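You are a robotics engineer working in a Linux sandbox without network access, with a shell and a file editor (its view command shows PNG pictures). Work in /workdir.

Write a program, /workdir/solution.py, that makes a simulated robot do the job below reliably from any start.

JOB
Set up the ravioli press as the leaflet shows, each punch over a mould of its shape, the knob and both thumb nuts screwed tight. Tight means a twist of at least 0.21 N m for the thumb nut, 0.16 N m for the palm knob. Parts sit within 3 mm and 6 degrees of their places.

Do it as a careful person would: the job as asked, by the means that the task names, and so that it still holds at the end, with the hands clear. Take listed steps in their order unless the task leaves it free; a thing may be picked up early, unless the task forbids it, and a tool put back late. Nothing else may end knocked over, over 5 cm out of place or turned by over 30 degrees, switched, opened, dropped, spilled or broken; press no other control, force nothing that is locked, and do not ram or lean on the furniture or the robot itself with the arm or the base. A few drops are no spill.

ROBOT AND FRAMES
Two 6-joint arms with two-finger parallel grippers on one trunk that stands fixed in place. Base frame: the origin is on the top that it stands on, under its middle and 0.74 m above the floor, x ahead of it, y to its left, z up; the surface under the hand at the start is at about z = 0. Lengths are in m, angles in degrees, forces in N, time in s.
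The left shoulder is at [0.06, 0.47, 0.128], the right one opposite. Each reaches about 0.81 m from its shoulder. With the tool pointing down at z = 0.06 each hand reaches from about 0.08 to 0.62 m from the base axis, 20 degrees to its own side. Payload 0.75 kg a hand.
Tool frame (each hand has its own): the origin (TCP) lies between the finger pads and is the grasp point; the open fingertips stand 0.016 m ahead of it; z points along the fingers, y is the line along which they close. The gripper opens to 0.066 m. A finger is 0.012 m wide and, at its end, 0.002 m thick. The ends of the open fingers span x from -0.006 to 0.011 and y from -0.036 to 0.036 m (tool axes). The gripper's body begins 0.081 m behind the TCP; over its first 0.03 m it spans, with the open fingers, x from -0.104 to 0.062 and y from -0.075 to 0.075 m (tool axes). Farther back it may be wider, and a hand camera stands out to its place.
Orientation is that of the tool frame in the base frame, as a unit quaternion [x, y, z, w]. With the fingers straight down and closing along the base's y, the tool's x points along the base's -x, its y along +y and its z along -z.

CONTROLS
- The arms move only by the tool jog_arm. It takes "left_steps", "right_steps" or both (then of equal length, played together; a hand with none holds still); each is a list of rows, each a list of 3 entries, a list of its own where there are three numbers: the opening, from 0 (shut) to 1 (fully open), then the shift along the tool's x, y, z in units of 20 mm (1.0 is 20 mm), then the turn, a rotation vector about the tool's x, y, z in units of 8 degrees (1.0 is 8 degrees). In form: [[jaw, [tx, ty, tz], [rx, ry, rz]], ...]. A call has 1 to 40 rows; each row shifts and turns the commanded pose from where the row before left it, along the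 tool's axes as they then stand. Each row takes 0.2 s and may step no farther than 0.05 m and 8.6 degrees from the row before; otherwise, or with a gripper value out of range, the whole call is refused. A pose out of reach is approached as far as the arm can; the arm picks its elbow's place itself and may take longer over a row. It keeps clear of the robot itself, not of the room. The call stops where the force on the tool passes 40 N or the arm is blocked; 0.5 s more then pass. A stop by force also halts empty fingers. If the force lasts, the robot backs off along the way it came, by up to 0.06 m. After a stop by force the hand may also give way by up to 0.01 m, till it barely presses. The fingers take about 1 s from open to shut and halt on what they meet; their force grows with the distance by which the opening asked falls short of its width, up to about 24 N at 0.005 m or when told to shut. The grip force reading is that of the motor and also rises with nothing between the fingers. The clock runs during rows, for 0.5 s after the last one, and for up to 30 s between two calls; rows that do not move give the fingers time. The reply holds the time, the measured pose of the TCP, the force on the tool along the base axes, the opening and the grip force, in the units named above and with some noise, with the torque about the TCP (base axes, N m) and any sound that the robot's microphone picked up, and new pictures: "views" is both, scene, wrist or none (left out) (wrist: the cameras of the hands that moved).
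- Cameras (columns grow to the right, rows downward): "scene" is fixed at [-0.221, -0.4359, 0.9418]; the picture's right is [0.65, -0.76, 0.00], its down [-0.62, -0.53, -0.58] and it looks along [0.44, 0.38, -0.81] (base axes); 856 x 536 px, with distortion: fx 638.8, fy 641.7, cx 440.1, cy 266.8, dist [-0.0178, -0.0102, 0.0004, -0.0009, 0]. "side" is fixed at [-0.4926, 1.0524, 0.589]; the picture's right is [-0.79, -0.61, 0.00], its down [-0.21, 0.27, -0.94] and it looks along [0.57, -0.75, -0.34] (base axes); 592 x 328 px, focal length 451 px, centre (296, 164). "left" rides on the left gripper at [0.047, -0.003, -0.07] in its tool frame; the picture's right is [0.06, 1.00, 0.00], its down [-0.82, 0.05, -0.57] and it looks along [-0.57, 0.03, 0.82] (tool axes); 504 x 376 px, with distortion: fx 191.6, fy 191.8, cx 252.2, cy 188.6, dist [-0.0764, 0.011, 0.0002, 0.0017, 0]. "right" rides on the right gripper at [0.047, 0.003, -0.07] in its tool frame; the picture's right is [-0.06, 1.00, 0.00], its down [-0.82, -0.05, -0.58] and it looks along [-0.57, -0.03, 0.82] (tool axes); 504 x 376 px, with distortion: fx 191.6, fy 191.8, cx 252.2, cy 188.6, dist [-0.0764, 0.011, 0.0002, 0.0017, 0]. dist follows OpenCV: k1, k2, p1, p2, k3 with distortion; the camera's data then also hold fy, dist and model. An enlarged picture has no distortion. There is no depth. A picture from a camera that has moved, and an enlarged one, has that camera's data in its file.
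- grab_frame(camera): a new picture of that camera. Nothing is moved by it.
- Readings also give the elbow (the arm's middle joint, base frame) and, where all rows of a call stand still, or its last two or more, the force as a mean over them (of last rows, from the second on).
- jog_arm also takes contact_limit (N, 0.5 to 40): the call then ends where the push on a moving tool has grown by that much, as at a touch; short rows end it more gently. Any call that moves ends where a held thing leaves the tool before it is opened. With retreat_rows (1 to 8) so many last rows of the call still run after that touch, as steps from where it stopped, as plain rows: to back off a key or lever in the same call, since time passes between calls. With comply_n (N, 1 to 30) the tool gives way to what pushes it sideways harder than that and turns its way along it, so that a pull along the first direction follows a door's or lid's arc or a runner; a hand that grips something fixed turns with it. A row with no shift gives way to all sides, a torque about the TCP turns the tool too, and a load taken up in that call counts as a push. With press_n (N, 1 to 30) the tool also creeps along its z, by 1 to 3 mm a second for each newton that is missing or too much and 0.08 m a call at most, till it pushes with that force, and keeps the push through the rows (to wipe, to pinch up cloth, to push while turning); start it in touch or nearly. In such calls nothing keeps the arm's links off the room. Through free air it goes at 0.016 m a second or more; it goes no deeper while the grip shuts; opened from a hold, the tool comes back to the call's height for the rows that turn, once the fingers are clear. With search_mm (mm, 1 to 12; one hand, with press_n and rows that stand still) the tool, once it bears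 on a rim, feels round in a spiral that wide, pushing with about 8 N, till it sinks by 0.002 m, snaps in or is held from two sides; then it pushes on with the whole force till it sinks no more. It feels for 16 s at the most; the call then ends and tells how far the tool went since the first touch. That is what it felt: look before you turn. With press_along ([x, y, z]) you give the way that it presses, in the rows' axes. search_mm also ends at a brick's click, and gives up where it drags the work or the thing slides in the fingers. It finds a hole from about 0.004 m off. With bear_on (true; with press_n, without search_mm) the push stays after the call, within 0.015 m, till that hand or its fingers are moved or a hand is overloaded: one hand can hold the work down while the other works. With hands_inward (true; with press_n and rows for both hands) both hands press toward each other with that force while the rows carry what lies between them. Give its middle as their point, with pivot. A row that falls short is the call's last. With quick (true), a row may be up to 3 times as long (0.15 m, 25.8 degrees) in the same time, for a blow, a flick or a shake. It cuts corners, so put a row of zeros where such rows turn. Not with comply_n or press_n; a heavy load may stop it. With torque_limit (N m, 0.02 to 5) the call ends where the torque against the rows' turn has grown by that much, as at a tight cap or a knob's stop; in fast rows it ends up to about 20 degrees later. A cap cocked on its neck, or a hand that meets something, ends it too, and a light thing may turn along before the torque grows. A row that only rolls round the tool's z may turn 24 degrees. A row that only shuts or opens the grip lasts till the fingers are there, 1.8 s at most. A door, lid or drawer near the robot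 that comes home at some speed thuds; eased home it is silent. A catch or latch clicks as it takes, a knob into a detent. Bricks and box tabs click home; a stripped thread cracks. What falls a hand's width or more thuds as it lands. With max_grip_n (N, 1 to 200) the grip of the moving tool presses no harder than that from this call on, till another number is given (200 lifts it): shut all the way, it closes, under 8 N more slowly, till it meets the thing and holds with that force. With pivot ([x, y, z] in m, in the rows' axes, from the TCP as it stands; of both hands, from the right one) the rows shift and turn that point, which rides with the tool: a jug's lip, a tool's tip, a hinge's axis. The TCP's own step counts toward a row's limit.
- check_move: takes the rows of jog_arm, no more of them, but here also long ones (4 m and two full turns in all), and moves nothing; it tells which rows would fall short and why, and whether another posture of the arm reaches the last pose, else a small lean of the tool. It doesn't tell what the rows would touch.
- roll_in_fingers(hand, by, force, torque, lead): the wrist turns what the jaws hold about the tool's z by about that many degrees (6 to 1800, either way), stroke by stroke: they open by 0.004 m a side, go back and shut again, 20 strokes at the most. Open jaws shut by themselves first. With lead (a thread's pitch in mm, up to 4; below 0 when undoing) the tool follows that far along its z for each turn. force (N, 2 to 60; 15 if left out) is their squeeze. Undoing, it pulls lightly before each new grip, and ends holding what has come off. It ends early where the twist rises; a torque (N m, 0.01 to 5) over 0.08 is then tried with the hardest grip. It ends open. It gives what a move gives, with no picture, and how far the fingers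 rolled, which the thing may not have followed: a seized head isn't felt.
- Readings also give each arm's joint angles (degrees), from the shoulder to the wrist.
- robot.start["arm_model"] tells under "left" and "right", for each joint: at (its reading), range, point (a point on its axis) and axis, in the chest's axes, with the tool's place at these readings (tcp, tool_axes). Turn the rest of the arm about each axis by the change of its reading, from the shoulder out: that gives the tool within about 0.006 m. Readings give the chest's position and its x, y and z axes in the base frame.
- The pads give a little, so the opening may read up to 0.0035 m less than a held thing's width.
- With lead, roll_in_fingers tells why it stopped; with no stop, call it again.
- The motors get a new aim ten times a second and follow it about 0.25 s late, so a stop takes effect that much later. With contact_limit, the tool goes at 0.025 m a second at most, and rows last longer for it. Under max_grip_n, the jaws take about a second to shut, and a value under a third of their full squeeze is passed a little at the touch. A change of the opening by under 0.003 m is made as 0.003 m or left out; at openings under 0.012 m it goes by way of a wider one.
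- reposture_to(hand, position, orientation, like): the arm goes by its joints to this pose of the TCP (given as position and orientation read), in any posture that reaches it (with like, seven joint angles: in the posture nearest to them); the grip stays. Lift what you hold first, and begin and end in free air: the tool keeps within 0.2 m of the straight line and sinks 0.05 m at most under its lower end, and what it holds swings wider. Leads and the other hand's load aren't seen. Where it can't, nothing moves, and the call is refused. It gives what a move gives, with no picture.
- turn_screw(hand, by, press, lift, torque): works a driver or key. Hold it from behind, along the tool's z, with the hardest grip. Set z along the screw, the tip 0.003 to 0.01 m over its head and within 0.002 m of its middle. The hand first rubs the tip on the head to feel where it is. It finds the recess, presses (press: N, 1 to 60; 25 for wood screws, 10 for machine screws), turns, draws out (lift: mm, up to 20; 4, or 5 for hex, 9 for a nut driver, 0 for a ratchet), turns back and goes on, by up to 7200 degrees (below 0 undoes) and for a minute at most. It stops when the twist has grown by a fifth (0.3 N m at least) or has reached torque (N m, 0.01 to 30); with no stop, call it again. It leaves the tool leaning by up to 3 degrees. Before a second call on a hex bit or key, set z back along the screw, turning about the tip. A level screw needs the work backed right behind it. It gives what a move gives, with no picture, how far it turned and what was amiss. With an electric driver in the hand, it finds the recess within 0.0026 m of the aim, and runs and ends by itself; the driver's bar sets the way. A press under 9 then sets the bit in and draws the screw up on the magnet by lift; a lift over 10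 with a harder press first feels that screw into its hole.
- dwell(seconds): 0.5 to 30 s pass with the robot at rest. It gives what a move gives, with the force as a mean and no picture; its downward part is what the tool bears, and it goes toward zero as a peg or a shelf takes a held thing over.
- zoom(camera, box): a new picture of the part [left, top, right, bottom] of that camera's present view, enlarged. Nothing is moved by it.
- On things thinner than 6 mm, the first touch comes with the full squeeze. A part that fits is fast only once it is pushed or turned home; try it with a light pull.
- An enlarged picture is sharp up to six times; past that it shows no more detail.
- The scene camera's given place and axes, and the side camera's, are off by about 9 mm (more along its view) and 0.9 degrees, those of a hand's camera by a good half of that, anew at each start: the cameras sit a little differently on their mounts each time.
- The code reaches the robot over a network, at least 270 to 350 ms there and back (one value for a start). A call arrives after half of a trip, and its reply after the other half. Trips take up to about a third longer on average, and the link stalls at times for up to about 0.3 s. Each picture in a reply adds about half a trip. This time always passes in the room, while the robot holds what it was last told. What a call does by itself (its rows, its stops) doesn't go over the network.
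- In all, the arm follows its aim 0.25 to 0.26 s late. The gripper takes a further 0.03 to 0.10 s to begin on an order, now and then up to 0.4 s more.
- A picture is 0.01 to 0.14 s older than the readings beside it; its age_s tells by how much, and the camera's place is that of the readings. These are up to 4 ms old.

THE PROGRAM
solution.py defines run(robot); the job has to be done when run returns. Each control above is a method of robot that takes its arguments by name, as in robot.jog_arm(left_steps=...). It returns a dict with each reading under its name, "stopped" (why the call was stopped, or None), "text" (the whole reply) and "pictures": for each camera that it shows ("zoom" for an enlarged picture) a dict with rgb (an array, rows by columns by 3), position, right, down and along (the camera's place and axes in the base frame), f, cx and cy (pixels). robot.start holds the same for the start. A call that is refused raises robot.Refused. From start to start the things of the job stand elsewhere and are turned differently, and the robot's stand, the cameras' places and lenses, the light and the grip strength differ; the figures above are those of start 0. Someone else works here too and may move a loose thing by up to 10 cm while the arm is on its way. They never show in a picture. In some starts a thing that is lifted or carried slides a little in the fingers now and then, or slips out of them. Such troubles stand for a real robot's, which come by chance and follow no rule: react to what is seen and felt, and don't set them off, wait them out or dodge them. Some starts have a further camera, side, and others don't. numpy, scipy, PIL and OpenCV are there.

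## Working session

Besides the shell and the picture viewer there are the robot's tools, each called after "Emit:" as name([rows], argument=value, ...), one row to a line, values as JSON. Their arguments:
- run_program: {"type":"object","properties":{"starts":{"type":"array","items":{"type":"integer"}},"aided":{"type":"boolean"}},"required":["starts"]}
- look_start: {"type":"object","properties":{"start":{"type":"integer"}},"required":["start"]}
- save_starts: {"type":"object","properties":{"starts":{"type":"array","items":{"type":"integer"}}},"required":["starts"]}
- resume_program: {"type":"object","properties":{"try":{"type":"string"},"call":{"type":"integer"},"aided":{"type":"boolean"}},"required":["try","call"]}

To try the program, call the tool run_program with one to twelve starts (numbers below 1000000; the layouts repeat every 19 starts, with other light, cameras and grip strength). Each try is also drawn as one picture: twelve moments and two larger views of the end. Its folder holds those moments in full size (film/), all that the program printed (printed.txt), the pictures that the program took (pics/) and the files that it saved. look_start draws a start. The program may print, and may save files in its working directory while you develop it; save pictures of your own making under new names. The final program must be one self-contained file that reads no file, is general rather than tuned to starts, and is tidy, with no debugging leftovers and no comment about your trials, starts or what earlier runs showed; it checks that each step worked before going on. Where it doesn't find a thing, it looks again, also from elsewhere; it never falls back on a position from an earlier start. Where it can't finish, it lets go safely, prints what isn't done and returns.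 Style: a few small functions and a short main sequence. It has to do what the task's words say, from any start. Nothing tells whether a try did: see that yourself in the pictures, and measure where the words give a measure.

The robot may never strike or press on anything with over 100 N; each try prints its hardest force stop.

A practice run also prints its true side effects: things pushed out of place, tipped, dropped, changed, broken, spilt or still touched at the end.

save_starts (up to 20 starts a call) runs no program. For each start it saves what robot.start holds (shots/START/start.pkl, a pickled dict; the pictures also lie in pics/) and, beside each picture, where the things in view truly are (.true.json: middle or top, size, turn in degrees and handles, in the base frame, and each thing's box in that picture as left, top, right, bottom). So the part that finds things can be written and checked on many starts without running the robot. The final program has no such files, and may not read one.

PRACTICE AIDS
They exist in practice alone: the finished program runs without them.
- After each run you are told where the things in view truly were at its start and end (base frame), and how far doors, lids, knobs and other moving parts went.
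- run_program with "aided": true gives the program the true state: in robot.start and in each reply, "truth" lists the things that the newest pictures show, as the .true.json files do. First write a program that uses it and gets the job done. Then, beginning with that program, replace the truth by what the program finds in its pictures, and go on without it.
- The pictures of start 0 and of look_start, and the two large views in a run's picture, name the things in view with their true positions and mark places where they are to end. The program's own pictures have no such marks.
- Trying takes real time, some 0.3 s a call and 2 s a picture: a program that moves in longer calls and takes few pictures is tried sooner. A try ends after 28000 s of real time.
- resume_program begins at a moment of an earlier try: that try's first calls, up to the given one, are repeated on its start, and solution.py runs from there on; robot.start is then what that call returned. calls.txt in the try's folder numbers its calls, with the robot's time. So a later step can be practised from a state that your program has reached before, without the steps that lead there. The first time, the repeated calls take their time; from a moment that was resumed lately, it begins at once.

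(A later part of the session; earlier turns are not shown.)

```bash
cd /workdir && wc -l src/*.py && cat src/p1*.py src/p2*.py
```

```text
  115 src/p1_geometry.py
  146 src/p2_things.py
  236 src/p3_vision.py
  224 src/p4_arm.py
  182 src/p5_bench.py
  231 src/p6_handling.py
  210 src/p7_job.py
 1344 total
"""Sets up the ravioli press, guided by the two hand cameras.

Lengths are in mm and angles in degrees. A pose is a 4 x 4 matrix in the base frame.
"""
from collections import namedtuple
from contextlib import suppress
from copy import copy
from dataclasses import dataclass
from functools import cached_property
from itertools import product

import cv2
import numpy as np
from numpy.linalg import inv, norm
from scipy.optimize import least_squares
from scipy.spatial.transform import Rotation
import sys; sys.path.insert(0, '/workdir/dev'); import dbg  #D


class Setback(Exception):
    """A step did not work out."""


# ---------------------------------------------------------------- geometry

def motion(twist):
    """The pose for a rotation vector and a shift, given as six numbers."""
    pose = np.eye(4)
    pose[:3, :3] = cv2.Rodrigues(np.radians(np.array(twist[:3], float)))[0]
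    pose[:3, 3] = twist[3:]
    return pose


def twist_of(pose):
    return np.r_[Rotation.from_matrix(pose[:3, :3]).as_rotvec(degrees=True), pose[:3, 3]]


def at(x=0, y=0, z=0):
    return motion((0, 0, 0, x, y, z))


def turn(x=0, y=0, z=0):
    return motion((x, y, z, 0, 0, 0))


def apply(pose, points):
    return np.asarray(points) @ pose[:3, :3].T + pose[:3, 3]


def tilt_of(pose):
    return np.degrees(np.arccos(np.clip(pose[2, 2], -1, 1)))


class Block:
    """An upright prism with rounded corners whose sides are drawn in by `insets` at its `levels`.

    A block with a single level stands for the rim of a hole.
    """

    def __init__(self, half, corner, levels, insets=0, middle=(0, 0)):
        self.core, self.corner, self.middle = np.ones(2) * half - corner, corner, middle
        self.levels, self.insets = levels, np.ones(len(levels)) * insets
        self.solid = len(levels) > 1
        points, normals = [], []
        for angle in range(0, 360, 45 if self.core.any() else 9):
            normal = turn(z=angle)[:2, 0].round(9)
            along = normal[::-1] * (-1, 1) * self.core * (angle % 90 == 0)
            count = 1 if not along.any() else 10 if norm(along) < 35 else 30
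            for share in np.linspace(-1, 1, count + 2)[1:-1]:
                points.append(middle + np.sign(normal) * self.core + normal * corner + share * along)
                normals.append(normal)
        normals = np.array(normals)
        self.rings = np.array([np.c_[points - normals * inset, np.full(len(points), z)]
                               for z, inset in zip(levels, self.insets)])
        self.tangents = np.c_[-normals[:, 1], normals[:, 0], np.zeros(len(points))]
        slopes = np.degrees(np.arctan2(np.diff(self.insets), np.diff(levels)))
        self.sharp = np.diff(np.r_[-90, slopes, 90])[:, None] > 40

    def shifted(self, x, y, z):
        return Block(self.core + self.corner, self.corner, np.add(self.levels, z), self.insets,
                     np.add(self.middle, (x, y)))

    def distance(self, points):
        """Roughly how far the points lie outside the block (negative inside)."""
        x, y = (abs(points[..., axis] - self.middle[axis]) - self.core[axis] for axis in (0, 1))
        z = points[..., 2]
        aside = (np.hypot(np.maximum(x, 0), np.maximum(y, 0)) + np.minimum(np.maximum(x, y), 0)
                 - self.corner + np.interp(z, self.levels, self.insets))
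        return np.maximum(aside, np.maximum(self.levels[0] - z, z - self.levels[-1]))

    def edges(self, eye):
        """Points on the creases and outlines that face the eye, and the edges' directions there."""
        ups = np.diff(self.rings, axis=0)
        facing = (np.cross(self.tangents, ups) * (eye - self.rings[:-1])).sum(2)
        front = np.vstack([eye[2] < self.rings[0, :, 2], facing > 0, eye[2] > self.rings[-1, :, 2]])
        level, spot = np.nonzero(np.where(self.sharp, front[:-1] | front[1:], front[:-1] ^ front[1:]))
        outline = np.zeros(facing.shape, bool)
        for beside in np.roll(facing, 1, axis=1), np.roll(facing, -1, axis=1):
            bend = self.tangents[:, :2].all(1) if self.core.any() else abs(facing) < abs(beside)
            outline |= (facing * beside < 0) & bend & (ups[..., 2] > 2)
        shares = np.linspace(.1, .9, 4 if self.levels[-1] - self.levels[0] < 30 else 16)
        sides = [(self.rings[:-1] + share * ups)[outline] for share in shares]
        return (np.vstack([self.rings[level, spot], *sides]),
                np.vstack([self.tangents[spot], *[ups[outline]] * len(shares)]))

    def hides(self, points, eye):
        rays = eye - points
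        heights = np.linspace(self.levels[0] + .4, self.levels[-1] - .4, 10)
        share = (heights - points[:, 2:]) / rays[:, 2:]
        inside = self.distance(points[:, None] + share[..., None] * rays[:, None]) < -.3
        return (inside & (share > 0) & (share < 1)).any(1)


def disc(radius, levels, insets=0, middle=(0, 0)):
    return Block(radius, radius, levels, insets, middle)
# ---------------------------------------------------------------- the things on the bench

# symmetry: the turn after which it looks the same (0 if round); tilts: the ways it can lie;
# pinch: how high the fingertips take it; width: how thick it is there.
Kind = namedtuple('Kind', 'name colour symmetry tilts pinch width blocks')

ROUND_ROW = [(31, y) for y in (-62, 0, 62)]
SQUARE_ROW = [(-31, y) for y in (-62, 0, 62)]
POSTS = [(0, -113), (0, 113)]

PRESS = Kind('press', 'red', 360, [0], None, None, [
    Block((67, 134), 3, (8, 22)), Block((67.8, 135.1), 3, (0, 8)),
    *[disc(22.3, [22], middle=place) for place in ROUND_ROW],
    *[Block(21.35, .5, [22], middle=place) for place in SQUARE_ROW],
    *[disc(6, (22, 94, 101), (0, 0, 2), place) for place in POSTS],
    *[disc(3.9, (101, 115.5), middle=place) for place in POSTS]])
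ROUND_MOULD = Kind('round mould', 'gold', 0, [0, 90, 180], 12, 44, [
    disc(22.15, (0, 2.5, 19, 20), (2, 0, 0, 1)), disc(15.6, [20])])
SQUARE_MOULD = Kind('square mould', 'gold', 90, [0, 90, 180], 12, 42, [
    Block(21.15, 2, (0, 2.5, 19, 20), (2, 0, 0, 1)), Block(14.9, 4, [20])])
SPRING = Kind('spring', 'wire', 0, [0, 90], 40, 19, [disc(9.5, (0, 50)), disc(7, [50])])
CARRIER = Kind('carrier', 'blue', 360, [0], 16, 8, [
    Block((56, 128), 6, (0, 9.7)), Block((3.8, 69.6), .5, (9.7, 20.2)),
    *[disc(14.2, [9.7], middle=place) for place in ROUND_ROW],
    *[Block(13.3, .5, [9.7], middle=place) for place in SQUARE_ROW],
    *[disc(12, (9.7, 22), middle=place) for place in POSTS],
    *[disc(6.2, [22], middle=place) for place in POSTS]])
ROUND_PUNCH = Kind('round punch', 'white', 0, [0, 74, 180], 33, 38, [
    disc(19, (26.7, 38)), disc(13.8, (0, 2, 5, 9, 26.7), (8, 4, 1.4, 0, 0))])
SQUARE_PUNCH = Kind('square punch', 'white', 90, [0, 74, 180], 33, 36, [
    Block(18, 2, (26.7, 38)), Block(12.8, 2, (0, 6.4, 26.7), (4.5, 0, 0))])
PLATE = Kind('top plate', 'steel', 180, [0], 13, 27.5, [
    Block((52, 128), 8, (0, 5)), disc(13.7, (5, 24)), disc(4.5, (24, 37)),
    *[disc(6.3, [5], middle=place) for place in POSTS]])
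NUT = Kind('thumb nut', 'black', 0, [0, 90], 7, 28.6, [disc(14.35, (0, 16)), disc(4.3, [16])])
KNOB = Kind('knob', 'black', 0, [0, 90, 180], 25, 44, [
    disc(22, (19.2, 31.3, 37.5), (0, 0, 6)), disc(14, (0, 19.2))])
RACK = Kind('rack', 'grey', 180, [0], None, None, [Block((60.3, 92.3), 4, (0, 28))])
TRAY = Kind('tray', 'red', 90, [0], None, None, [Block(92, 10, (0, 25))])
COVERS = CARRIER, PLATE
SUPPORTS = PRESS, RACK, CARRIER, PLATE
PUNCHES = ROUND_PUNCH, SQUARE_PUNCH


@dataclass(eq=False)
class Thing:
    kind: Kind
    pose: np.ndarray
    score: float = 1

    @cached_property
    def hulls(self):
        return [apply(self.pose, np.vstack(block.rings)) for block in self.kind.blocks if block.solid]

    @cached_property
    def points(self):
        return np.vstack(self.hulls)

    @cached_property
    def bounds(self):
        return np.array([self.points.min(0), self.points.max(0)])

    @cached_property
    def centre(self):
        return self.bounds.mean(0)

    @cached_property
    def radius(self):
        return norm(self.points - self.centre, axis=1).max()

    def moved(self, by):
        return Thing(self.kind, by @ self.pose, self.score)

    def distance(self, points):
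        points = apply(inv(self.pose), points)
        return np.min([block.distance(points) for block in self.kind.blocks if block.solid], axis=0)

    def hides(self, points, eye):
        points, eye = apply(inv(self.pose), points), apply(inv(self.pose), eye)
        return np.any([block.hides(points, eye) for block in self.kind.blocks if block.solid], axis=0)

    def edges(self, eye):
        """Points on the edges that the eye sees, and the edges' directions there."""
        edges = [block.edges(apply(inv(self.pose), eye)) for block in self.kind.blocks]
        points, directions = map(np.vstack, zip(*edges))
        points, directions = apply(self.pose, points), directions @ self.pose[:3, :3].T
        seen = ~self.hides(points, eye)
        return points[seen], directions[seen]


def hulls_of(things):
    return [hull for thing in things for hull in thing.hulls]


def lying(kind, x, y, yaw, tilt=0):
    """The thing as it would rest on the bench with its centre over (x, y)."""
    thing = Thing(kind, turn(y=tilt))
    rest = at(-thing.centre[0], 0, -thing.points[:, 2].min()) @ thing.pose
    return Thing(kind, at(x, y) @ turn(z=yaw) @ rest)


def fixture(pose, *blocks):
    """Something to keep clear of."""
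    return Thing(Kind('fixture', None, 360, [], None, None, blocks), pose)


def fixtures(press):
    """The robot's own mast and feet; the press's lugs; the leaflets and the wall behind the press."""
    leaflet = Block((100, 215), 1, (0, 300), middle=(100, 0))
    return [fixture(turn(y=-16), disc(30, (0, 700))),
            fixture(at(), disc(55, (0, 40, 100), (0, 0, 15))),
            *[fixture(at(60, y), disc(112, (0, 8)), disc(75, (8, 160))) for y in (-470, 470)],
            *[fixture(press.pose @ at(y=y), Block(12, 1, (0, 6))) for y in (-146, 146)],
            *[fixture(press.pose @ at(153, y) @ turn(y=30), leaflet) for y in (0, -875)],
            fixture(press.pose @ at(465), Block((100, 1200), 1, (0, 900)))]


def frustum(first, second, count):
    """A lattice of points between two rectangles, each given as (x0, x1, y0, y1, z)."""
    return np.array([(x, y, z) for x0, x1, y0, y1, z in np.linspace(first, second, count[2])
                     for x, y in product(np.linspace(x0, x1, count[0]), np.linspace(y0, y1, count[1]))])


OPEN = 66
FINGER = np.vstack([frustum((-1.5, 8.5, 0, 2, 16), (-23, 25, 2, 23, -36), (4, 2, 10)),
                    frustum((-28, 28, 3, 24, -46), (-28, 28, 3, 24, -72), (5, 2, 3))])
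PALM = np.vstack([frustum((-25, 25, -75, 75, -81), (-25, 25, -75, 75, -115), (4, 11, 2)),
                  frustum((-100, -50, -24, 24, -95), (-108, -50, -24, 24, -150), (4, 4, 2)),
                  frustum((40, 66, -14, 14, -66), (40, 66, -14, 14, -95), (3, 3, 2)),
                  frustum((-35, 35, -35, 35, -150), (-35, 35, -35, 35, -230), (2, 2, 3))])


def fingers(width):
    return [(FINGER + (0, width / 2, 0)) * (1, side, 1) for side in (1, -1)]


def hand_points(width):
    return np.vstack([*fingers(min(width, OPEN)), PALM])


def gaps(points, things):
    """How far each point is from the bench and from the nearest of the things (up to 40)."""
    low, high = points.min(0) - 40, points.max(0) + 40
    return np.min([np.minimum(points[:, 2], 40)] + [
        thing.distance(points) for thing in things
        if (thing.bounds[0] < high).all() and (thing.bounds[1] > low).all()], axis=0)
```

```bash
cd /workdir && cat src/p3*.py src/p4*.py
```

```text
# ---------------------------------------------------------------- seeing

SURE = .62  # the score from which a thing needs no closer look


class View:
    """An enlarged picture of a hand camera, with the pose that the camera truly had."""

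    def __init__(self, picture, pose, covers):
        self.args = picture, pose, covers; dbg.keep(self)  #D
        self.rgb = picture['rgb'].astype(np.float32)
        self.lab = cv2.GaussianBlur(cv2.cvtColor(self.rgb / 255, cv2.COLOR_RGB2Lab), (0, 0), .7)
        self.focal, self.centre = picture['f'], np.array([picture['cx'], picture['cy']])
        self.pose, self.eye = pose, pose[:3, 3]
        self.blind = np.ones(self.rgb.shape[:2], np.float32)
        self.blind[3:-3, 3:-3] = self.outline(covers, 1)[3:-3, 3:-3]

    def project(self, points):
        local = (points - self.eye) @ self.pose[:3, :3]
        return local[..., :2] / np.maximum(local[..., 2:], 5) * self.focal + self.centre

    def ground(self, pixel, z):
        ray = self.pose[:3, :3] @ np.r_[(pixel - self.centre) / self.focal, 1]
        return self.eye + ray * (z - self.eye[2]) / ray[2]

    def outline(self, hulls, margins=0):
        mask = np.zeros_like(self.blind)
        for hull in hulls:
            fill(mask, self.project(hull))
        return cv2.dilate(mask, np.ones((2 * margins * round(self.focal / 80) + 1,) * 2))

    def without(self, things, but=()):
        """The view with some things blanked out, except round certain others."""
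        view = copy(self)
        view.blind = np.maximum(self.blind, self.outline(hulls_of(things), 1) - self.outline(hulls_of(but), 2))
        return view

    def without_rims(self, things):
        """The view with the rim of the top plate, whose corners would pass for punches, blanked out."""
        view, slabs = copy(self), [thing.hulls[0] for thing in things if thing.kind is PLATE]
        within = cv2.erode(self.outline(slabs), np.ones((round(self.focal / 25) | 1,) * 2))
        view.blind = np.maximum(self.blind, self.outline(slabs, 1) - within)
        return view

    def nearest_edges(self, pixels, normals, reach):
        """How far along each normal the picture has an edge, and how clear it is (0 to 1)."""
        steps = np.arange(-reach - 1, reach + 1.01, .5)
        line = pixels[:, None] + steps[:, None] * normals[:, None]
        profile = sum(sample(self.lab, line + normals[:, None, ::-1] * (aside, -aside))
                      for aside in (-1.5, 0, 1.5)) / 3
        slope = norm(profile[:, 2:] - profile[:, :-2], axis=2)
        before, here, after, steps = slope[:, :-2], slope[:, 1:-1], slope[:, 2:], steps[2:-2]
        merit = (here >= before) * (here > after) * np.sqrt(here) * np.exp(-(steps / reach) ** 2)
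        best = np.arange(len(merit)), merit.argmax(1)
        between = (before - after)[best] / 4 / np.minimum((before - 2 * here + after)[best], -1e-6)
        found = merit[best] > 0
        return steps[best[1]] + between * found, np.clip(here[best] / 3 - .3, 0, 1) * found


def fill(mask, pixels):
    cv2.fillConvexPoly(mask, cv2.convexHull(pixels.astype(np.int32)), 1)


def sample(image, pixels):
    pixels = np.array(pixels - .5, np.float32, ndmin=3)
    return cv2.remap(image, pixels, None, cv2.INTER_LINEAR, borderMode=cv2.BORDER_REPLICATE)


def fit(view, thing, doubt, reaches=(10, 7, 5, 3, 2, 2), behind=()):
    """Moves a thing, within the doubt about its pose, until its edges lie on the picture's.

    Its score is then the share of its edges that were found.
    """
    doubt, pivot, moved = np.array(doubt, float), at(*thing.centre), np.zeros(6)
    if thing.kind is SPRING:  # a coil has too many edges to tell its tilt and height by
        doubt[[0, 1, 5]] = .01
    nudges = [pivot @ motion(twist) @ inv(pivot) for twist in np.diag(doubt) / 1000]
    behind = [other for other in behind if norm(other.centre - thing.centre) < other.radius + thing.radius + 40]
    fitted = thing
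    for reach in reaches:
        points, directions = fitted.edges(view.eye)
        pixels = view.project(points)
        normals = (view.project(points + directions / 100) - pixels)[:, ::-1] * (1, -1)
        normals /= norm(normals, axis=1)[:, None] + 1e-12
        offsets, weights = view.nearest_edges(pixels, normals, reach)
        seen = sample(view.blind, pixels)[0] == 0
        for other in behind:
            seen &= ~other.hides(points, view.eye)
        effect = 1000 * np.array([((view.project(apply(nudge, points)) - pixels) * normals).sum(1)
                                  for nudge in nudges])
        misses = offsets
        for scale in np.maximum(reach / 2 * .7 ** np.arange(8), max(.4, reach / 8)):
            weighted = effect * seen * weights / (1 + (misses / scale) ** 2) ** 2
            step = np.linalg.solve(weighted @ effect.T + np.eye(6), weighted @ offsets - moved)
            misses = offsets - step @ effect
        moved += step
        fitted = Thing(thing.kind, pivot @ motion(moved * doubt) @ inv(pivot) @ thing.pose)
    found, due = seen & (weights > .3) & (abs(misses) < 1), np.ones(len(seen))
    if thing.kind in PUNCHES:  # white against white, the edges within the outline may not show
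        due[~found & (sample(cv2.erode(view.outline(fitted.hulls), np.ones((5, 5))), pixels)[0] > 0)] = .25
    fitted.score = found.sum() / max(due[seen].sum(), .4 * due.sum())
    return fitted


def votes_for(view, colour):
    """+1 where the picture has the colour, judged against the bench's wood, -1 where not."""
    levels = np.log(cv2.GaussianBlur(view.rgb, (0, 0), 1) + 8)
    red, green, blue = np.moveaxis(levels, 2, 0)
    wood = ((abs(red - green - .22) < .15) | (red > 5.55)) & (abs(green - blue - .27) < .17) & (green > 4.4)
    wood = np.median(levels[wood], axis=0) if wood.mean() > .03 else np.log([203, 166, 130])
    red, green, blue = np.moveaxis(levels - wood, 2, 0)
    neutral = (blue - red - np.clip(green, -.5, .3) / 2 > .16) & (blue - red < .8)
    grain = (int(4 * view.focal / view.eye[2]) | 1,) * 2
    roughness = cv2.blur(abs(green - cv2.blur(green, grain)), grain)
    masks = {'red': (red + blue - 2 * green > .33) & (red - green > .1),
             'gold': blue - green - .3 * green < -.15,
             'blue': blue - red > .85,
             'white': neutral & (green > -.2),
             'steel': neutral,
             'wire': roughness > np.where(neutral, .03, .09),
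             'grey': neutral & (green < .1),
             'black': neutral & (green < -.3)}
    return (2 * masks[colour].astype(np.float32) - 1) * (1 - view.blind)


def guesses(view, votes, like, pixel, thorough=False):
    """The thing, shifted near a pixel and turned so that its outline covers most votes."""
    kind, like = like.kind, like.moved(at(*-like.centre[:2]))
    middle, half = view.ground(pixel, like.centre[2]), 40 if like.radius > 50 else 20
    cell, fallen = 1.3 * like.radius / half, 30 < tilt_of(like.pose) < 150
    grid = middle + cell * np.mgrid[-2 * half:2 * half, -2 * half:2 * half, :1].T[0]
    patch, rated = sample(votes, view.project(grid)), []
    for yaw in range(0, 360 if fallen else max(kind.symmetry, 1), 4 if half > 20 else 12):
        thing = like.moved(at(*middle[:2]) @ turn(z=yaw))
        shape = np.zeros((2 * half, 2 * half), np.float32)
        for rays in (hull - view.eye for hull in thing.hulls):
            cast = (view.eye - middle) + rays * (middle - view.eye)[2] / rays[:, 2:]
            fill(shape, cast[:, :2] / cell + half + .5)
        shape -= .5 * (cv2.dilate(shape, np.ones((5, 5))) - shape)
        _, cover, _, corner = cv2.minMaxLoc(cv2.matchTemplate(patch, shape, cv2.TM_CCORR))
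        rated.append((cover, yaw, thing.moved(at(*np.subtract(corner, half) * cell))))
    best = max(rated)[2]
    yield best
    if kind.symmetry == 360:
        yield Thing(kind, best.pose @ turn(z=180))
    if thorough and fallen:  # its shaded side may not show the colour
        yield from (thing for _, _, thing in rated[::2])


def agreement(view, votes, thing):
    """The share of a thing's outline that has its colour, less that of a band round it."""
    inside = view.outline(thing.hulls)
    whole = cv2.contourArea(cv2.convexHull(view.project(thing.points).astype(np.float32)))
    band = cv2.dilate(inside, np.ones((int(whole ** .5 / 3) | 1,) * 2)) - inside
    return ((inside * (votes > 0)).sum() / max((inside * abs(votes)).sum(), .7 * min(whole, inside.size / 6))
            - .6 * (band * (votes > 0)).sum() / ((band * abs(votes)).sum() + 1))


def rules_out(other, thing, eye):
    """Whether a thing cannot be seen where it seems to be, for another. A punch may stand in the rack."""
    if other.kind is not RACK:
        return other.hides(thing.centre[None], eye)[0]
    top = np.array([[*thing.centre[:2], thing.bounds[1, 2] - thing.radius / 4]])
    return other.hides(top, eye)[0] or other.distance(thing.centre) < 0 and tilt_of(thing.pose) > 20


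def rated(view, votes, thing, others=()):
    """A fitted thing, with its score weighed by its colour and by how likely it is to lie that way."""
    unlikely = tilt_of(thing.pose) > (135 if thing.kind in PUNCHES else 45)
    colour = max(0, agreement(view, votes, thing))
    shape = colour ** 1.5 if unlikely and thing.kind is SPRING else thing.score  # a coil's side is ragged
    possible = not any(rules_out(other, thing, view.eye) for other in others)
    return Thing(thing.kind, thing.pose, shape * colour ** .5 * (.8 if unlikely else 1) * possible)


def postures(view, pixel, kind, supports):
    """The ways in which a thing seen at a pixel can rest: on the bench, on a support or dipped into its holes."""
    tops = [(thing, thing.hulls[0][:, 2].max()) for thing in supports]
    floors = [z for thing, z in tops if thing.distance(view.ground(pixel, z + 15) - (0, 0, 18)) < 0]
    dipped = [(tilt, z - dip) for z in floors for tilt, dip in ((43, 9), (90, 5)) if z > 25 and kind in PUNCHES]
    return [lying(kind, 0, 0, 0, tilt).moved(at(z=z)) for tilt, z in [*product(kind.tilts, [0, *floors]), *dipped]]


def candidates(view, kind, where, supports):
    """Poses in which a thing of this kind may lie, at places for which `where` holds."""
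    votes = votes_for(view, kind.colour)
    size = lying(kind, 0, 0, 0).radius * view.focal / view.eye[2]
    density = cv2.GaussianBlur(np.maximum(votes, 0), (0, 0), size / 4)
    while density.max() > .35:
        pixel = np.array(cv2.minMaxLoc(density)[3])
        cv2.circle(density, pixel, int(size * 1.2), 0, -1)
        for like in postures(view, pixel, kind, supports) if where(view.ground(pixel, 10)) else ():
            for thing in guesses(view, votes, like, pixel):
                if agreement(view, votes, thing) > .25:
                    yield rated(view, votes, fit(view, thing, (2, 2, 6, 10, 10, 1), (8, 5, 3, 2, 2)), supports)


def recognise(views, kinds, where, supports=()):
    """The things that best explain the pictures, the surest first."""
    pairs = [(thing, view) for view in views for kind in kinds for thing in candidates(view, kind, where, supports)]
    found = []
    for thing, view in sorted(pairs, key=lambda pair: -pair[0].score):
        if thing.score > .2 and view.outline(hulls_of(found))[view.outline(thing.hulls) > 0].mean() < .4:
            found.append(thing)
    return found


def best_fit(view, part, starts, doubt, others):
    """What best explains a close picture of a part among others."""
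    near = view.without(others, but=[part])
    votes = {colour: votes_for(near, colour) for colour in {start.kind.colour for start in starts}}
    fits = [fit(near, start, doubt, (12, 8, 5, 3, 2, 2), others) for start in starts]
    return max((rated(near, votes[seen.kind.colour], seen, others) for seen in fits), key=lambda seen: seen.score)


def locate(view, part, others, likes=()):
    """Where a part lies exactly, or else one of its likes."""
    near, starts = view.without(others, but=[part]), [part]
    for like in [part, *likes]:
        starts += guesses(near, votes_for(near, like.kind.colour), like, near.project(part.centre), True)
    return best_fit(view, part, starts, (2, 2, 6, 8, 8, 1), others)


def identify(view, hint, kinds, others):
    """What lies at a hint and how, be it propped up on something."""
    supports = [other for other in others if other.kind in SUPPORTS]
    likes = [like for kind in kinds for like in postures(view, view.project(hint.centre), kind, supports)]
    view = view.without_rims(supports)
    level = locate(view, locate(view, hint, others, likes), others)
    if level.score > SURE or level.kind is SPRING:
        return level
    nearer = (view.eye - level.centre) / norm(view.eye - level.centre) * level.radius / 7
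    starts = [level.moved(at(*level.centre + nearer * lift) @ turn(x, y) @ at(*-level.centre))
              for x, y, lift in product((0, -12, 12), (0, -12, 12), (0, 1, 2))]
    propped = best_fit(view, level, starts, (8, 8, 8, 8, 8, 4), others)
    return propped if propped.score > level.score + .12 and propped.bounds[0, 2] > -3 else level
# ---------------------------------------------------------------- the arms

UPPER_ARM, FOREARM, HAND = 305.85, 300, 199.75
REACH = 601
LOWEST, HIGHEST = np.array([(-140, -60, 20, -100, 12, -165), (140, 80, 160, 100, 120, 165)])  # joint angles
DOWN = turn(y=180)
PINCH = np.array([3, 0, 12])  # in the tool: where the fingertips hold a thing
GAZE = np.array([-.2, 0, .98])  # in the tool: the middle of what the camera sees past the fingers


def forward(joints):
    """The tool's pose from the shoulder."""
    waist, shoulder, elbow, forearm, wrist, roll = joints
    return (turn(z=waist) @ turn(y=shoulder) @ at(z=UPPER_ARM) @ turn(y=elbow) @ at(z=FOREARM)
            @ turn(z=forearm) @ turn(y=wrist) @ turn(z=roll) @ at(z=HAND))


def inverse(pose):
    """The joint angles for a pose from the shoulder, or for the nearest one in reach."""
    x, y, z = pose[:3, 3] - HAND * pose[:3, 2]
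    span = np.clip(norm((x, y, z)), 50, REACH)
    elbow = np.arccos((span ** 2 - UPPER_ARM ** 2 - FOREARM ** 2) / (2 * UPPER_ARM * FOREARM))
    shoulder = (np.arctan2(np.hypot(x, y), z)
                - np.arctan2(FOREARM * np.sin(elbow), UPPER_ARM + FOREARM * np.cos(elbow)))
    waist, shoulder, elbow = np.degrees([np.arctan2(y, x), shoulder, elbow])
    rest = turn(y=-shoulder - elbow) @ turn(z=-waist) @ pose
    return np.r_[waist, shoulder, elbow, np.degrees(np.arctan2(rest[1, 2], rest[0, 2])),
                 tilt_of(rest), np.degrees(np.arctan2(rest[2, 1], -rest[2, 0]))]


def row(start, end, width):
    step = twist_of(inv(start) @ end).round(7)
    return [width / OPEN, list(step[3:] / 20), list(step[:3] / 8)]


def lead(joints, ways):
    """How far the motors' aim must lead joints that turn these ways, for weight and friction."""
    reach = norm(forward(joints)[:2, 3])
    return ways * (.05, .15 + reach / 700, .3, 0, .08, 0) + (0, 1.1 - reach / 300, 0, 0, 0, 0)


def upright_line(pose, rise):
    """Poses straight up from a pose, in steps that are short at first."""
    return [at(z=z ** 1.5) @ pose for z in np.linspace(0, rise ** (2 / 3), int(np.ceil(rise ** (2 / 3) / 3)) + 1)]


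def camera_pose(picture):
    axes = Rotation.from_matrix(np.array([picture['right'], picture['down'], picture['along']]).T)
    return motion(np.r_[axes.as_rotvec(degrees=True), np.array(picture['position']) * 1000])


class Arm:
    """One arm. `joints` and `aim` are as its motors read them; poses are as they truly are."""

    def __init__(self, robot, hand):
        self.robot, self.hand = robot, hand
        self.side = 1 if hand == 'left' else -1
        self.shoulder = at(60, 470 * self.side, 128)
        self.errors = np.zeros(12)  # of the six joints and of the camera's pose
        self.sightings = []
        self.note(robot.start)
        self.lens = robot.start['pictures'][hand]
        self.mount = inv(self.reading) @ camera_pose(self.lens)
        self.aim, self.opening = self.joints, OPEN
        self.ways, self.bias = np.zeros(6), np.zeros(6)  # how the joints last turned; their further lead
        self.misgrips = []  # the poses in which it failed to take something
        self.load = self.source = None  # the thing in the hand, posed in the tool's frame; where it lay

    def note(self, reply):
        self.reply = reply
        self.reading = motion(np.r_[Rotation.from_quat(reply[self.hand + '_orientation']).as_rotvec(degrees=True),
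                                    np.array(reply[self.hand + '_position']) * 1000])
        self.joints = inverse(inv(self.shoulder) @ self.reading)
        self.width = reply[self.hand + '_gripper_width'] * 1000
        self.torque = -self.reading[:3, 2] @ reply[self.hand + '_wrist_torque']

    def pose_at(self, joints):
        return self.shoulder @ forward(joints + self.errors[:6])

    def joints_for(self, pose):
        return inverse(inv(self.shoulder) @ pose) - self.errors[:6]

    def camera(self, joints):
        return self.pose_at(joints) @ self.mount @ motion(self.errors[6:])

    @property
    def pose(self):
        return self.pose_at(self.joints)

    def ease(self, pose):
        """By how many degrees the joints stay in their working range and the forearm clear of the mast."""
        joints, (x, y, _) = self.joints_for(pose), pose[:3, 3] - HAND * pose[:3, 2]
        return min(*(joints - LOWEST), *(HIGHEST - joints), (x - 100 + max(0, self.side * y)) / 4)

    def allows(self, path, width):
        """Whether the robot, which keeps clear of itself, would go through these joint angles."""
        poses = [forward(joints) for joints in [self.aim, *path]]
        rows = [row(a, b, min(width, OPEN)) for a, b in zip(poses, poses[1:])]
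        return 'every row is in reach' in self.robot.check_move(**{self.hand + '_steps': rows})['text']

    def clears_foot(self, pose, width):
        """Whether the hand may come this near to the arm's own foot, and a little nearer."""
        inward = (self.shoulder - pose)[:2, 3]
        return norm(inward) > 270 or self.allows([*np.linspace(self.aim, self.joints_for(at(z=80) @ pose), 4),
                                                  self.joints_for(at(*6 * inward / norm(inward)) @ pose)], width)

    def play(self, path, rest=0, **options):
        """Takes the aim through a list of joint angles."""
        poses = [forward(self.aim)]
        for joints in path:
            count, most = 1, 8.3 if (joints - self.aim)[:5].any() else 23.5
            while True:
                leg = [forward(between) for between in np.linspace(self.aim, joints, count + 1)]
                steps = np.array([twist_of(inv(a) @ b) for a, b in zip(leg, leg[1:])])
                excess = max(norm(steps[:, :3], axis=1).max() / most, norm(steps[:, 3:], axis=1).max() / 35)
                if excess <= 1:
                    break
                count = int(count * excess) + 1
            poses, self.aim = poses + leg[1:], joints
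        poses += poses[-1:] * rest
        rows = [row(a, b, self.opening) for a, b in zip(poses, poses[1:])]
        fell_short = False
        for first in range(0, len(rows), 40):
            self.note(self.robot.jog_arm(**{self.hand + '_steps': rows[first:first + 40]}, **options))
            dbg.raw(self, len(rows))  #D
            if self.reply['stopped'] or 'is now the measured one' in self.reply['text']:
                self.aim, self.ways, self.bias = self.joints, np.zeros(6), np.zeros(6)
                raise Setback(self.reply['stopped'] or 'the arm fell short')
            fell_short = fell_short or 'out of reach' in self.reply['text']
        if fell_short:  # the robot has gone on from as far as it came
            astray, self.aim = self.aim - self.joints, self.joints + lead(self.joints, self.ways) + self.bias
            if norm(astray) > 12:
                raise Setback('the arm fell short')

    def grip(self, width):
        self.opening = min(width, OPEN)
        self.play([], rest=2)

    def roll(self, by, rows=1, **options):
        self.play(np.linspace(self.aim, self.aim + (0, 0, 0, 0, 0, by), rows + 1)[1:], **options)

    def follow(self, path):
        """Takes the joints through a list of angles. A slight roll to and fro at the end lets them creep home."""
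        aims, path = [self.aim], np.clip(path, LOWEST - 3, HIGHEST + 3)
        for before, joints in zip([self.joints, *path], path):
            self.ways = np.where(abs(joints - before) > .15, np.sign(joints - before), self.ways)
            aims.append(joints + lead(joints, self.ways) + self.bias)
        last = aims[-2] - aims[-1]
        slowing = [aims[-1] + last * share * min(1, 25 / (norm(last) + .01)) for share in (.4, .1)]
        self.play(aims[1:-1] + slowing + [aims[-1] + (0, 0, 0, 0, 0, 1.2), aims[-1]], rest=1)

    def rise(self, by):
        self.follow([self.joints_for(pose) for pose in upright_line(self.pose, by)[1:]])

    def relax(self):
        """Ceases to push on whatever the tool touches."""
        self.ways = np.zeros(6)
        self.play([self.joints + lead(self.joints, self.ways) + self.bias])

    def nudge(self, pose, point=PINCH):
        """A short move. The shoulder sticks, so the tool tips a little about a point if that spares it."""
        surprise = self.aim - self.joints - lead(self.joints, self.ways) - self.bias
        self.bias = np.clip(self.bias + surprise * (.8, 1, .6, .5, .5, .5), -4, 4)
        joints, pivot = self.joints_for(pose), at(*apply(pose, point)) @ turn(z=self.joints[0])
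        tipped = self.joints_for(pivot @ turn(y=-1) @ inv(pivot) @ pose) - joints
        short = self.joints[1] - joints[1]
        self.follow([joints + tipped * short / tipped[1] if abs(short) < abs(tipped[1]) else joints])

    def sink(self, pose, point):
        """Goes straight down to a pose, pushing lightly where it sticks. Returns how far it stayed short."""
        bias, goal, push = self.bias, apply(pose, point)[2], 0
        short = apply(self.pose, point)[2] - goal
        while short > 1 and push < 18:
            due = max(short - 10, -1)
            self.nudge(at(z=due) @ pose, point)
            short = apply(self.pose, point)[2] - goal
            push = max(0, push + short - due - .5)
            dbg.log('   sink', due, push, apply(self.pose, point) - apply(pose, point), twist_of(self.pose @ inv(pose))[:3], self.reply[self.hand + '_ft_force'][2])  #D
        self.bias = bias
        self.relax()
        return short

    def settle(self, pose, tolerance, point=PINCH):
        """In free air, nudges the tool until a point of it is where the pose puts it."""
        miss = np.zeros(3)
        for attempt in range(14):
            before, miss = miss, apply(self.pose, point) - apply(pose, point)
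            dbg.log('   settle', attempt, miss, twist_of(self.pose @ inv(pose))[:3], self.bias, self.ways[1:3])  #D
            askew = twist_of(inv(pose) @ self.pose)[:3]
            if max(norm(miss * (1, 1, .5)) / tolerance, norm(askew * (1, 1, 2.5)) / 1.5) < 1 + (attempt / 10) ** 2:
                return
            swinging = miss @ before < -.5 * before @ before
            self.nudge(at(*miss * .4 * swinging) @ at(z=.4 * max(0, miss[2] - 12)) @ pose, point)
        raise Setback('the hand did not get to its place')

    def look(self, points, margin=15):
        """An enlarged picture that takes in the points and a margin round them."""
        local = apply(inv(self.camera(self.joints)), points)
        local = (local[:, None] + [(margin, margin, 0), (-margin, -margin, 0)]).reshape(-1, 3)
        slopes = np.clip(local[:, :2] / np.maximum(local[:, 2:], 5), -1.5, 1.5)
        slopes /= 1 - self.lens['dist'][0] * (slopes ** 2).sum(1, keepdims=True)
        size = np.array(self.lens['rgb'].shape[1::-1])
        pixels = np.clip(slopes * self.lens['f'] + size / 2, 0, size)
        half = size / 2 * max(*np.ptp(pixels, axis=0) / size, 1 / 5)
        middle = np.clip((pixels.min(0) + pixels.max(0)) / 2, half, size - half)
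        box = np.r_[middle - half, middle + half].round().astype(int).tolist()
        picture = self.robot.zoom(camera=self.hand, box=box)['pictures']['zoom']
        self.joints = inverse(inv(self.shoulder) @ camera_pose(picture) @ inv(self.mount))
        return View(picture, self.camera(self.joints),
                    [apply(self.pose, finger) for finger in fingers(self.width)])

    def upright(self, point, in_tool, yaw=0, lean=0):
        """The most upright pose in reach that brings a point of the tool to a point in the room."""
        x, y, _ = point - self.shoulder[:3, 3]
        for lean in range(lean, 70):
            pose = (at(*point) @ turn(z=np.degrees(np.arctan2(y, x))) @ turn(y=-lean) @ turn(z=yaw)
                    @ DOWN @ inv(at(*in_tool)))
            if self.ease(pose) > 5:
                break
        return pose

    def viewpoint(self, point, distance, yaw=0, lean=0):
        """A pose from which the camera sees the point past the fingers."""
        return self.upright(point, self.mount[:3, 3] + distance * GAZE, yaw, lean)
```

```bash
cd /workdir && cat src/p5*.py
```

```text
# ---------------------------------------------------------------- getting to know the bench

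SEARCH_ORDER = [[TRAY], [CARRIER], [PLATE], [ROUND_MOULD, SQUARE_MOULD], [ROUND_PUNCH, SQUARE_PUNCH],
                [RACK], [NUT, KNOB], [SPRING]]


class Bench:
    """The two arms and what is known of the things round them."""

    def __init__(self, robot, steps):
        self.arms = [Arm(robot, 'left'), Arm(robot, 'right')]
        self.press = Thing(PRESS, at(350))
        self.fixed, self.loose = [], []
        self.steps, self.built, self.tightened = steps, {}, set()  # built: the part that each step put in

    def others(self, *but):
        return [thing for thing in [self.press, *self.built.values(), *self.fixed, *self.loose] if thing not in but]

    def seat(self, step):
        return Thing(step.kind, self.press.pose @ at(*step.place))

    def undone(self):
        return [step for step in self.steps if step not in (self.tightened if step.tight else self.built)]

    def uncovered(self):
        """The steps done since the last part that covers the others."""
        covers = [self.steps.index(step) for step in self.built if step.kind in COVERS]
        return [step for step in self.steps[max(covers, default=-1) + 1:] if step in self.built]

    def missing(self, kind):
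        """How many things of a kind have yet to be found."""
        kinds = [RACK, TRAY] + [step.kind for step in self.steps]
        return kinds.count(kind) - [thing.kind for thing in self.others()].count(kind)

    def note(self, things, least):
        for thing in sorted(things, key=lambda thing: -thing.score):
            is_new = all(norm(thing.centre - other.centre) > 15 for other in self.loose)
            if is_new and thing.score > least and self.missing(thing.kind) > 0:
                self.loose.append(thing)

    def holds(self, point):
        x, y, _ = apply(inv(self.press.pose), point)
        return point[0] > -20 and x < 350 and abs(y - 10) < 570

    def travel(self, arm, pose):
        """Takes a hand to a pose, with the other hand out of its way."""
        other = self.arms[arm is self.arms[0]]
        if other.pose[1, 3] * other.side < 440:
            self.park(other)
        self.cross(arm, pose)

    def crowding(self, arm, poses):
        """How much too near the hand and its load come to the bench and to the things, in these poses."""
        points = np.vstack([hand_points(arm.opening or arm.width), *([arm.load.points] if arm.load else [])])
        rooms = [min(there[:, 2].min() - 30, gaps(there, self.others()).min())
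                 for there in (apply(pose, points) for pose in poses)]
        return norm(np.maximum(0, 24 - np.array(rooms)))

    def cross(self, arm, pose):
        """Takes a hand up, across and down to a pose, no higher and no farther back than it must go."""
        arm.aim, arm.bias = arm.aim - arm.bias / 2, arm.bias / 2  # in part the bias is a drift of the aim
        best = np.inf, None
        for limit, height in product((900, 450), np.arange(np.clip(pose[2, 3], 90, 220), 340, 15)):
            up, down = (upright_line(end, max(0, height - end[2, 3])) for end in (arm.pose, pose))
            back = [at(limit - top[0, 3]) @ top for top in (up[-1], down[-1]) if top[0, 3] > limit]
            path = np.clip([arm.joints_for(step) for step in up + back + down[::-1]], LOWEST - 3, HIGHEST + 3)
            tops = path[len(up) - 1:][:len(back) + 2]
            across = np.vstack([np.linspace(a, b, 24) for a, b in zip(tops, tops[1:])])
            crowding = self.crowding(arm, map(arm.pose_at, across))
            if crowding < best[0] - 2 and not arm.allows(across[::2], arm.opening):
                crowding += 100
            if crowding < best[0] - 2:
                best = crowding, path
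            if best[0] < 2:
                break
        dbg.log(' travel', arm.hand, limit, height, best[0], pose[:3, 3], arm.joints_for(pose))  #D
        arm.follow(best[1][1:])

    def park(self, arm):
        self.cross(arm, at(300, 500 * arm.side, 280) @ DOWN)

    def nearer(self, point):
        return self.arms[int(point[1] < 0)]

    def view(self, point, distance, margin, yaw=0):
        """A picture of what lies round a point, from another side or farther off if the hand has no room."""
        arm = self.nearer(point)
        for farther, aside in product((0, 50, 100), (0, 50, -50, 100, -100)):
            pose = arm.viewpoint(point, distance + farther, yaw + aside)
            if arm.ease(pose) > 0 and self.crowding(arm, [pose]) < 2 and arm.clears_foot(pose, OPEN):
                self.travel(arm, pose)
                break
        return arm.look([point], margin)


def calibrate(arms, press):
    """Fits both arms' errors and the press's place to all sightings of the press."""
    doubt = np.array([1.5, .25, .25, 3, 3, 3, .5, .5, .5, 5, 5, 7])
    marks = [(x, y, 22) for x, y in ROUND_ROW + SQUARE_ROW] + [(x, y, 60) for x, y in POSTS]

    def misfit(values):
        misses = [values[3:]]
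        for arm, errors in zip(arms, values[3:].reshape(2, -1)):
            arm.errors = errors * doubt
            for joints, sighting in arm.sightings:
                due = apply(inv(arm.camera(joints)) @ at(*values[:2]) @ turn(z=values[2]), marks)
                seen = apply(sighting, marks)
                miss = 700 * (due / due[:, 2:] - seen / seen[:, 2:])[:, :2].ravel()
                misses.append(miss / (1 + miss @ miss / 3) ** .25)
        return np.concatenate(misses)

    start = np.r_[twist_of(press.pose)[[3, 4, 2]], arms[0].errors / doubt, arms[1].errors / doubt]
    values = least_squares(misfit, start, method='lm', ftol=1e-4).x
    misfit(values)
    dbg.log('cal', values[:3], misfit(values)[24:].reshape(-1, 16).std(1))  #D
    return Thing(PRESS, at(*values[:2]) @ turn(z=values[2]))


def sight_press(view, expected):
    """The press as a picture shows it."""
    votes = votes_for(view, 'red')
    _, _, stats, centres = cv2.connectedComponentsWithStats((votes > 0).astype(np.uint8))
    starts = [guess for blob in np.argsort(-stats[1:, cv2.CC_STAT_AREA])[:2] + 1
              if stats[blob, cv2.CC_STAT_AREA] > 1500 for guess in guesses(view, votes, expected, centres[blob])]
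    return max((fit(view, start, (4, 4, 4, 20, 20, 20), (14, 12, 10, 8, 6, 4, 3, 2, 2))
                for start in [expected, *starts]), key=lambda press: press.score)


def find_press(bench):
    """Finds the press; seeing it from many sides also tells where the hands truly are."""
    if dbg.RESUMED: return  #D
    press = bench.press
    for arm in bench.arms:
        for distance, yaw, lean in [(400, 50, 0), (290, 15, 0), (280, -120, 0), (280, -50, 10), (280, 120, 0),
                                    (260, 55, 22), (400, 40, 36), (340, 70, 8), (300, -90, 16), (320, 30, 20)]:
            bench.travel(arm, arm.viewpoint(apply(press.pose, (0, 10 * arm.side, 22)), distance, yaw * arm.side, lean))
            view = arm.look(press.points, 15 if arm.sightings else 110)
            seen = sight_press(view, press)
            dbg.draw(view, [seen], 'cal')  #D
            if seen.score > .68:
                arm.sightings.append((arm.joints, inv(view.pose) @ seen.pose))
                press = calibrate(bench.arms, press)
            if len(arm.sightings) == 7:
                break
        if len(arm.sightings) < 4:
            raise Setback('the base of the press was not found')
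    bench.press, bench.fixed = press, fixtures(press)


def search(bench, views, kinds, yaw):
    """Looks closely at whatever might be a missing thing of these kinds, also on top of the large things."""
    kinds = [kind for kind in kinds if bench.missing(kind)]
    supports = [thing for thing in bench.others() if thing.kind in SUPPORTS]
    known = bench.others(*supports, *[bench.built[step] for step in bench.built if step not in bench.uncovered()])
    views = [view.without(known).without_rims(supports) for view in views]
    hints, closer = recognise(views, kinds, bench.holds, supports), []
    bench.note(hints, SURE)
    for hint in [hint for hint in hints if hint not in bench.loose][:8]:
        if any(map(bench.missing, kinds)):
            view = bench.view(hint.centre, 150 + 2 * hint.radius, 40 + hint.radius, yaw)
            closer.append(identify(view, hint, kinds, bench.others()))
            dbg.draw(view, closer[-1:], 'search'); dbg.log('SEARCH', view.n, *[f'{t.kind.name} {t.centre.round()} t{tilt_of(t.pose):.0f} {t.score:.2f};' for t in (hint, closer[-1])])  #D
            bench.note(closer, SURE)
    bench.note(closer, .4)


def survey(bench, shift=0):
    """Looks over the whole bench and notes what lies on it."""
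    if dbg.RESUMED and dbg.RESUMED.pop(): return  #D
    stations = [(90, 140), (130, 290), (280, 420), (270, 140), (360, 30), (440, 170), (450, 420), (590, 360)]
    views = []
    for side, (x, y) in product((-1, 1), stations):
        point = np.array([x + shift, (y - shift) * side, 0])
        heading = np.degrees(np.arctan2(point[1] - 470 * side, point[0] - 60))
        views.append(bench.view(point, 350, 170, shift - heading))
    for kinds in SEARCH_ORDER:
        is_part = kinds[0].pinch is not None
        bench.note(recognise([view.without(bench.others()) for view in views], kinds, bench.holds), SURE if is_part else .35)
        if is_part:
            search(bench, views, kinds, 3 * shift)
    for view in views: dbg.draw(view, bench.loose, 'survey')  #D
    dbg.log('found', views[0].n, *[f'{t.kind.name} {t.centre.round()} t{tilt_of(t.pose):.0f} {t.score:.2f};' for t in bench.loose])  #D
```

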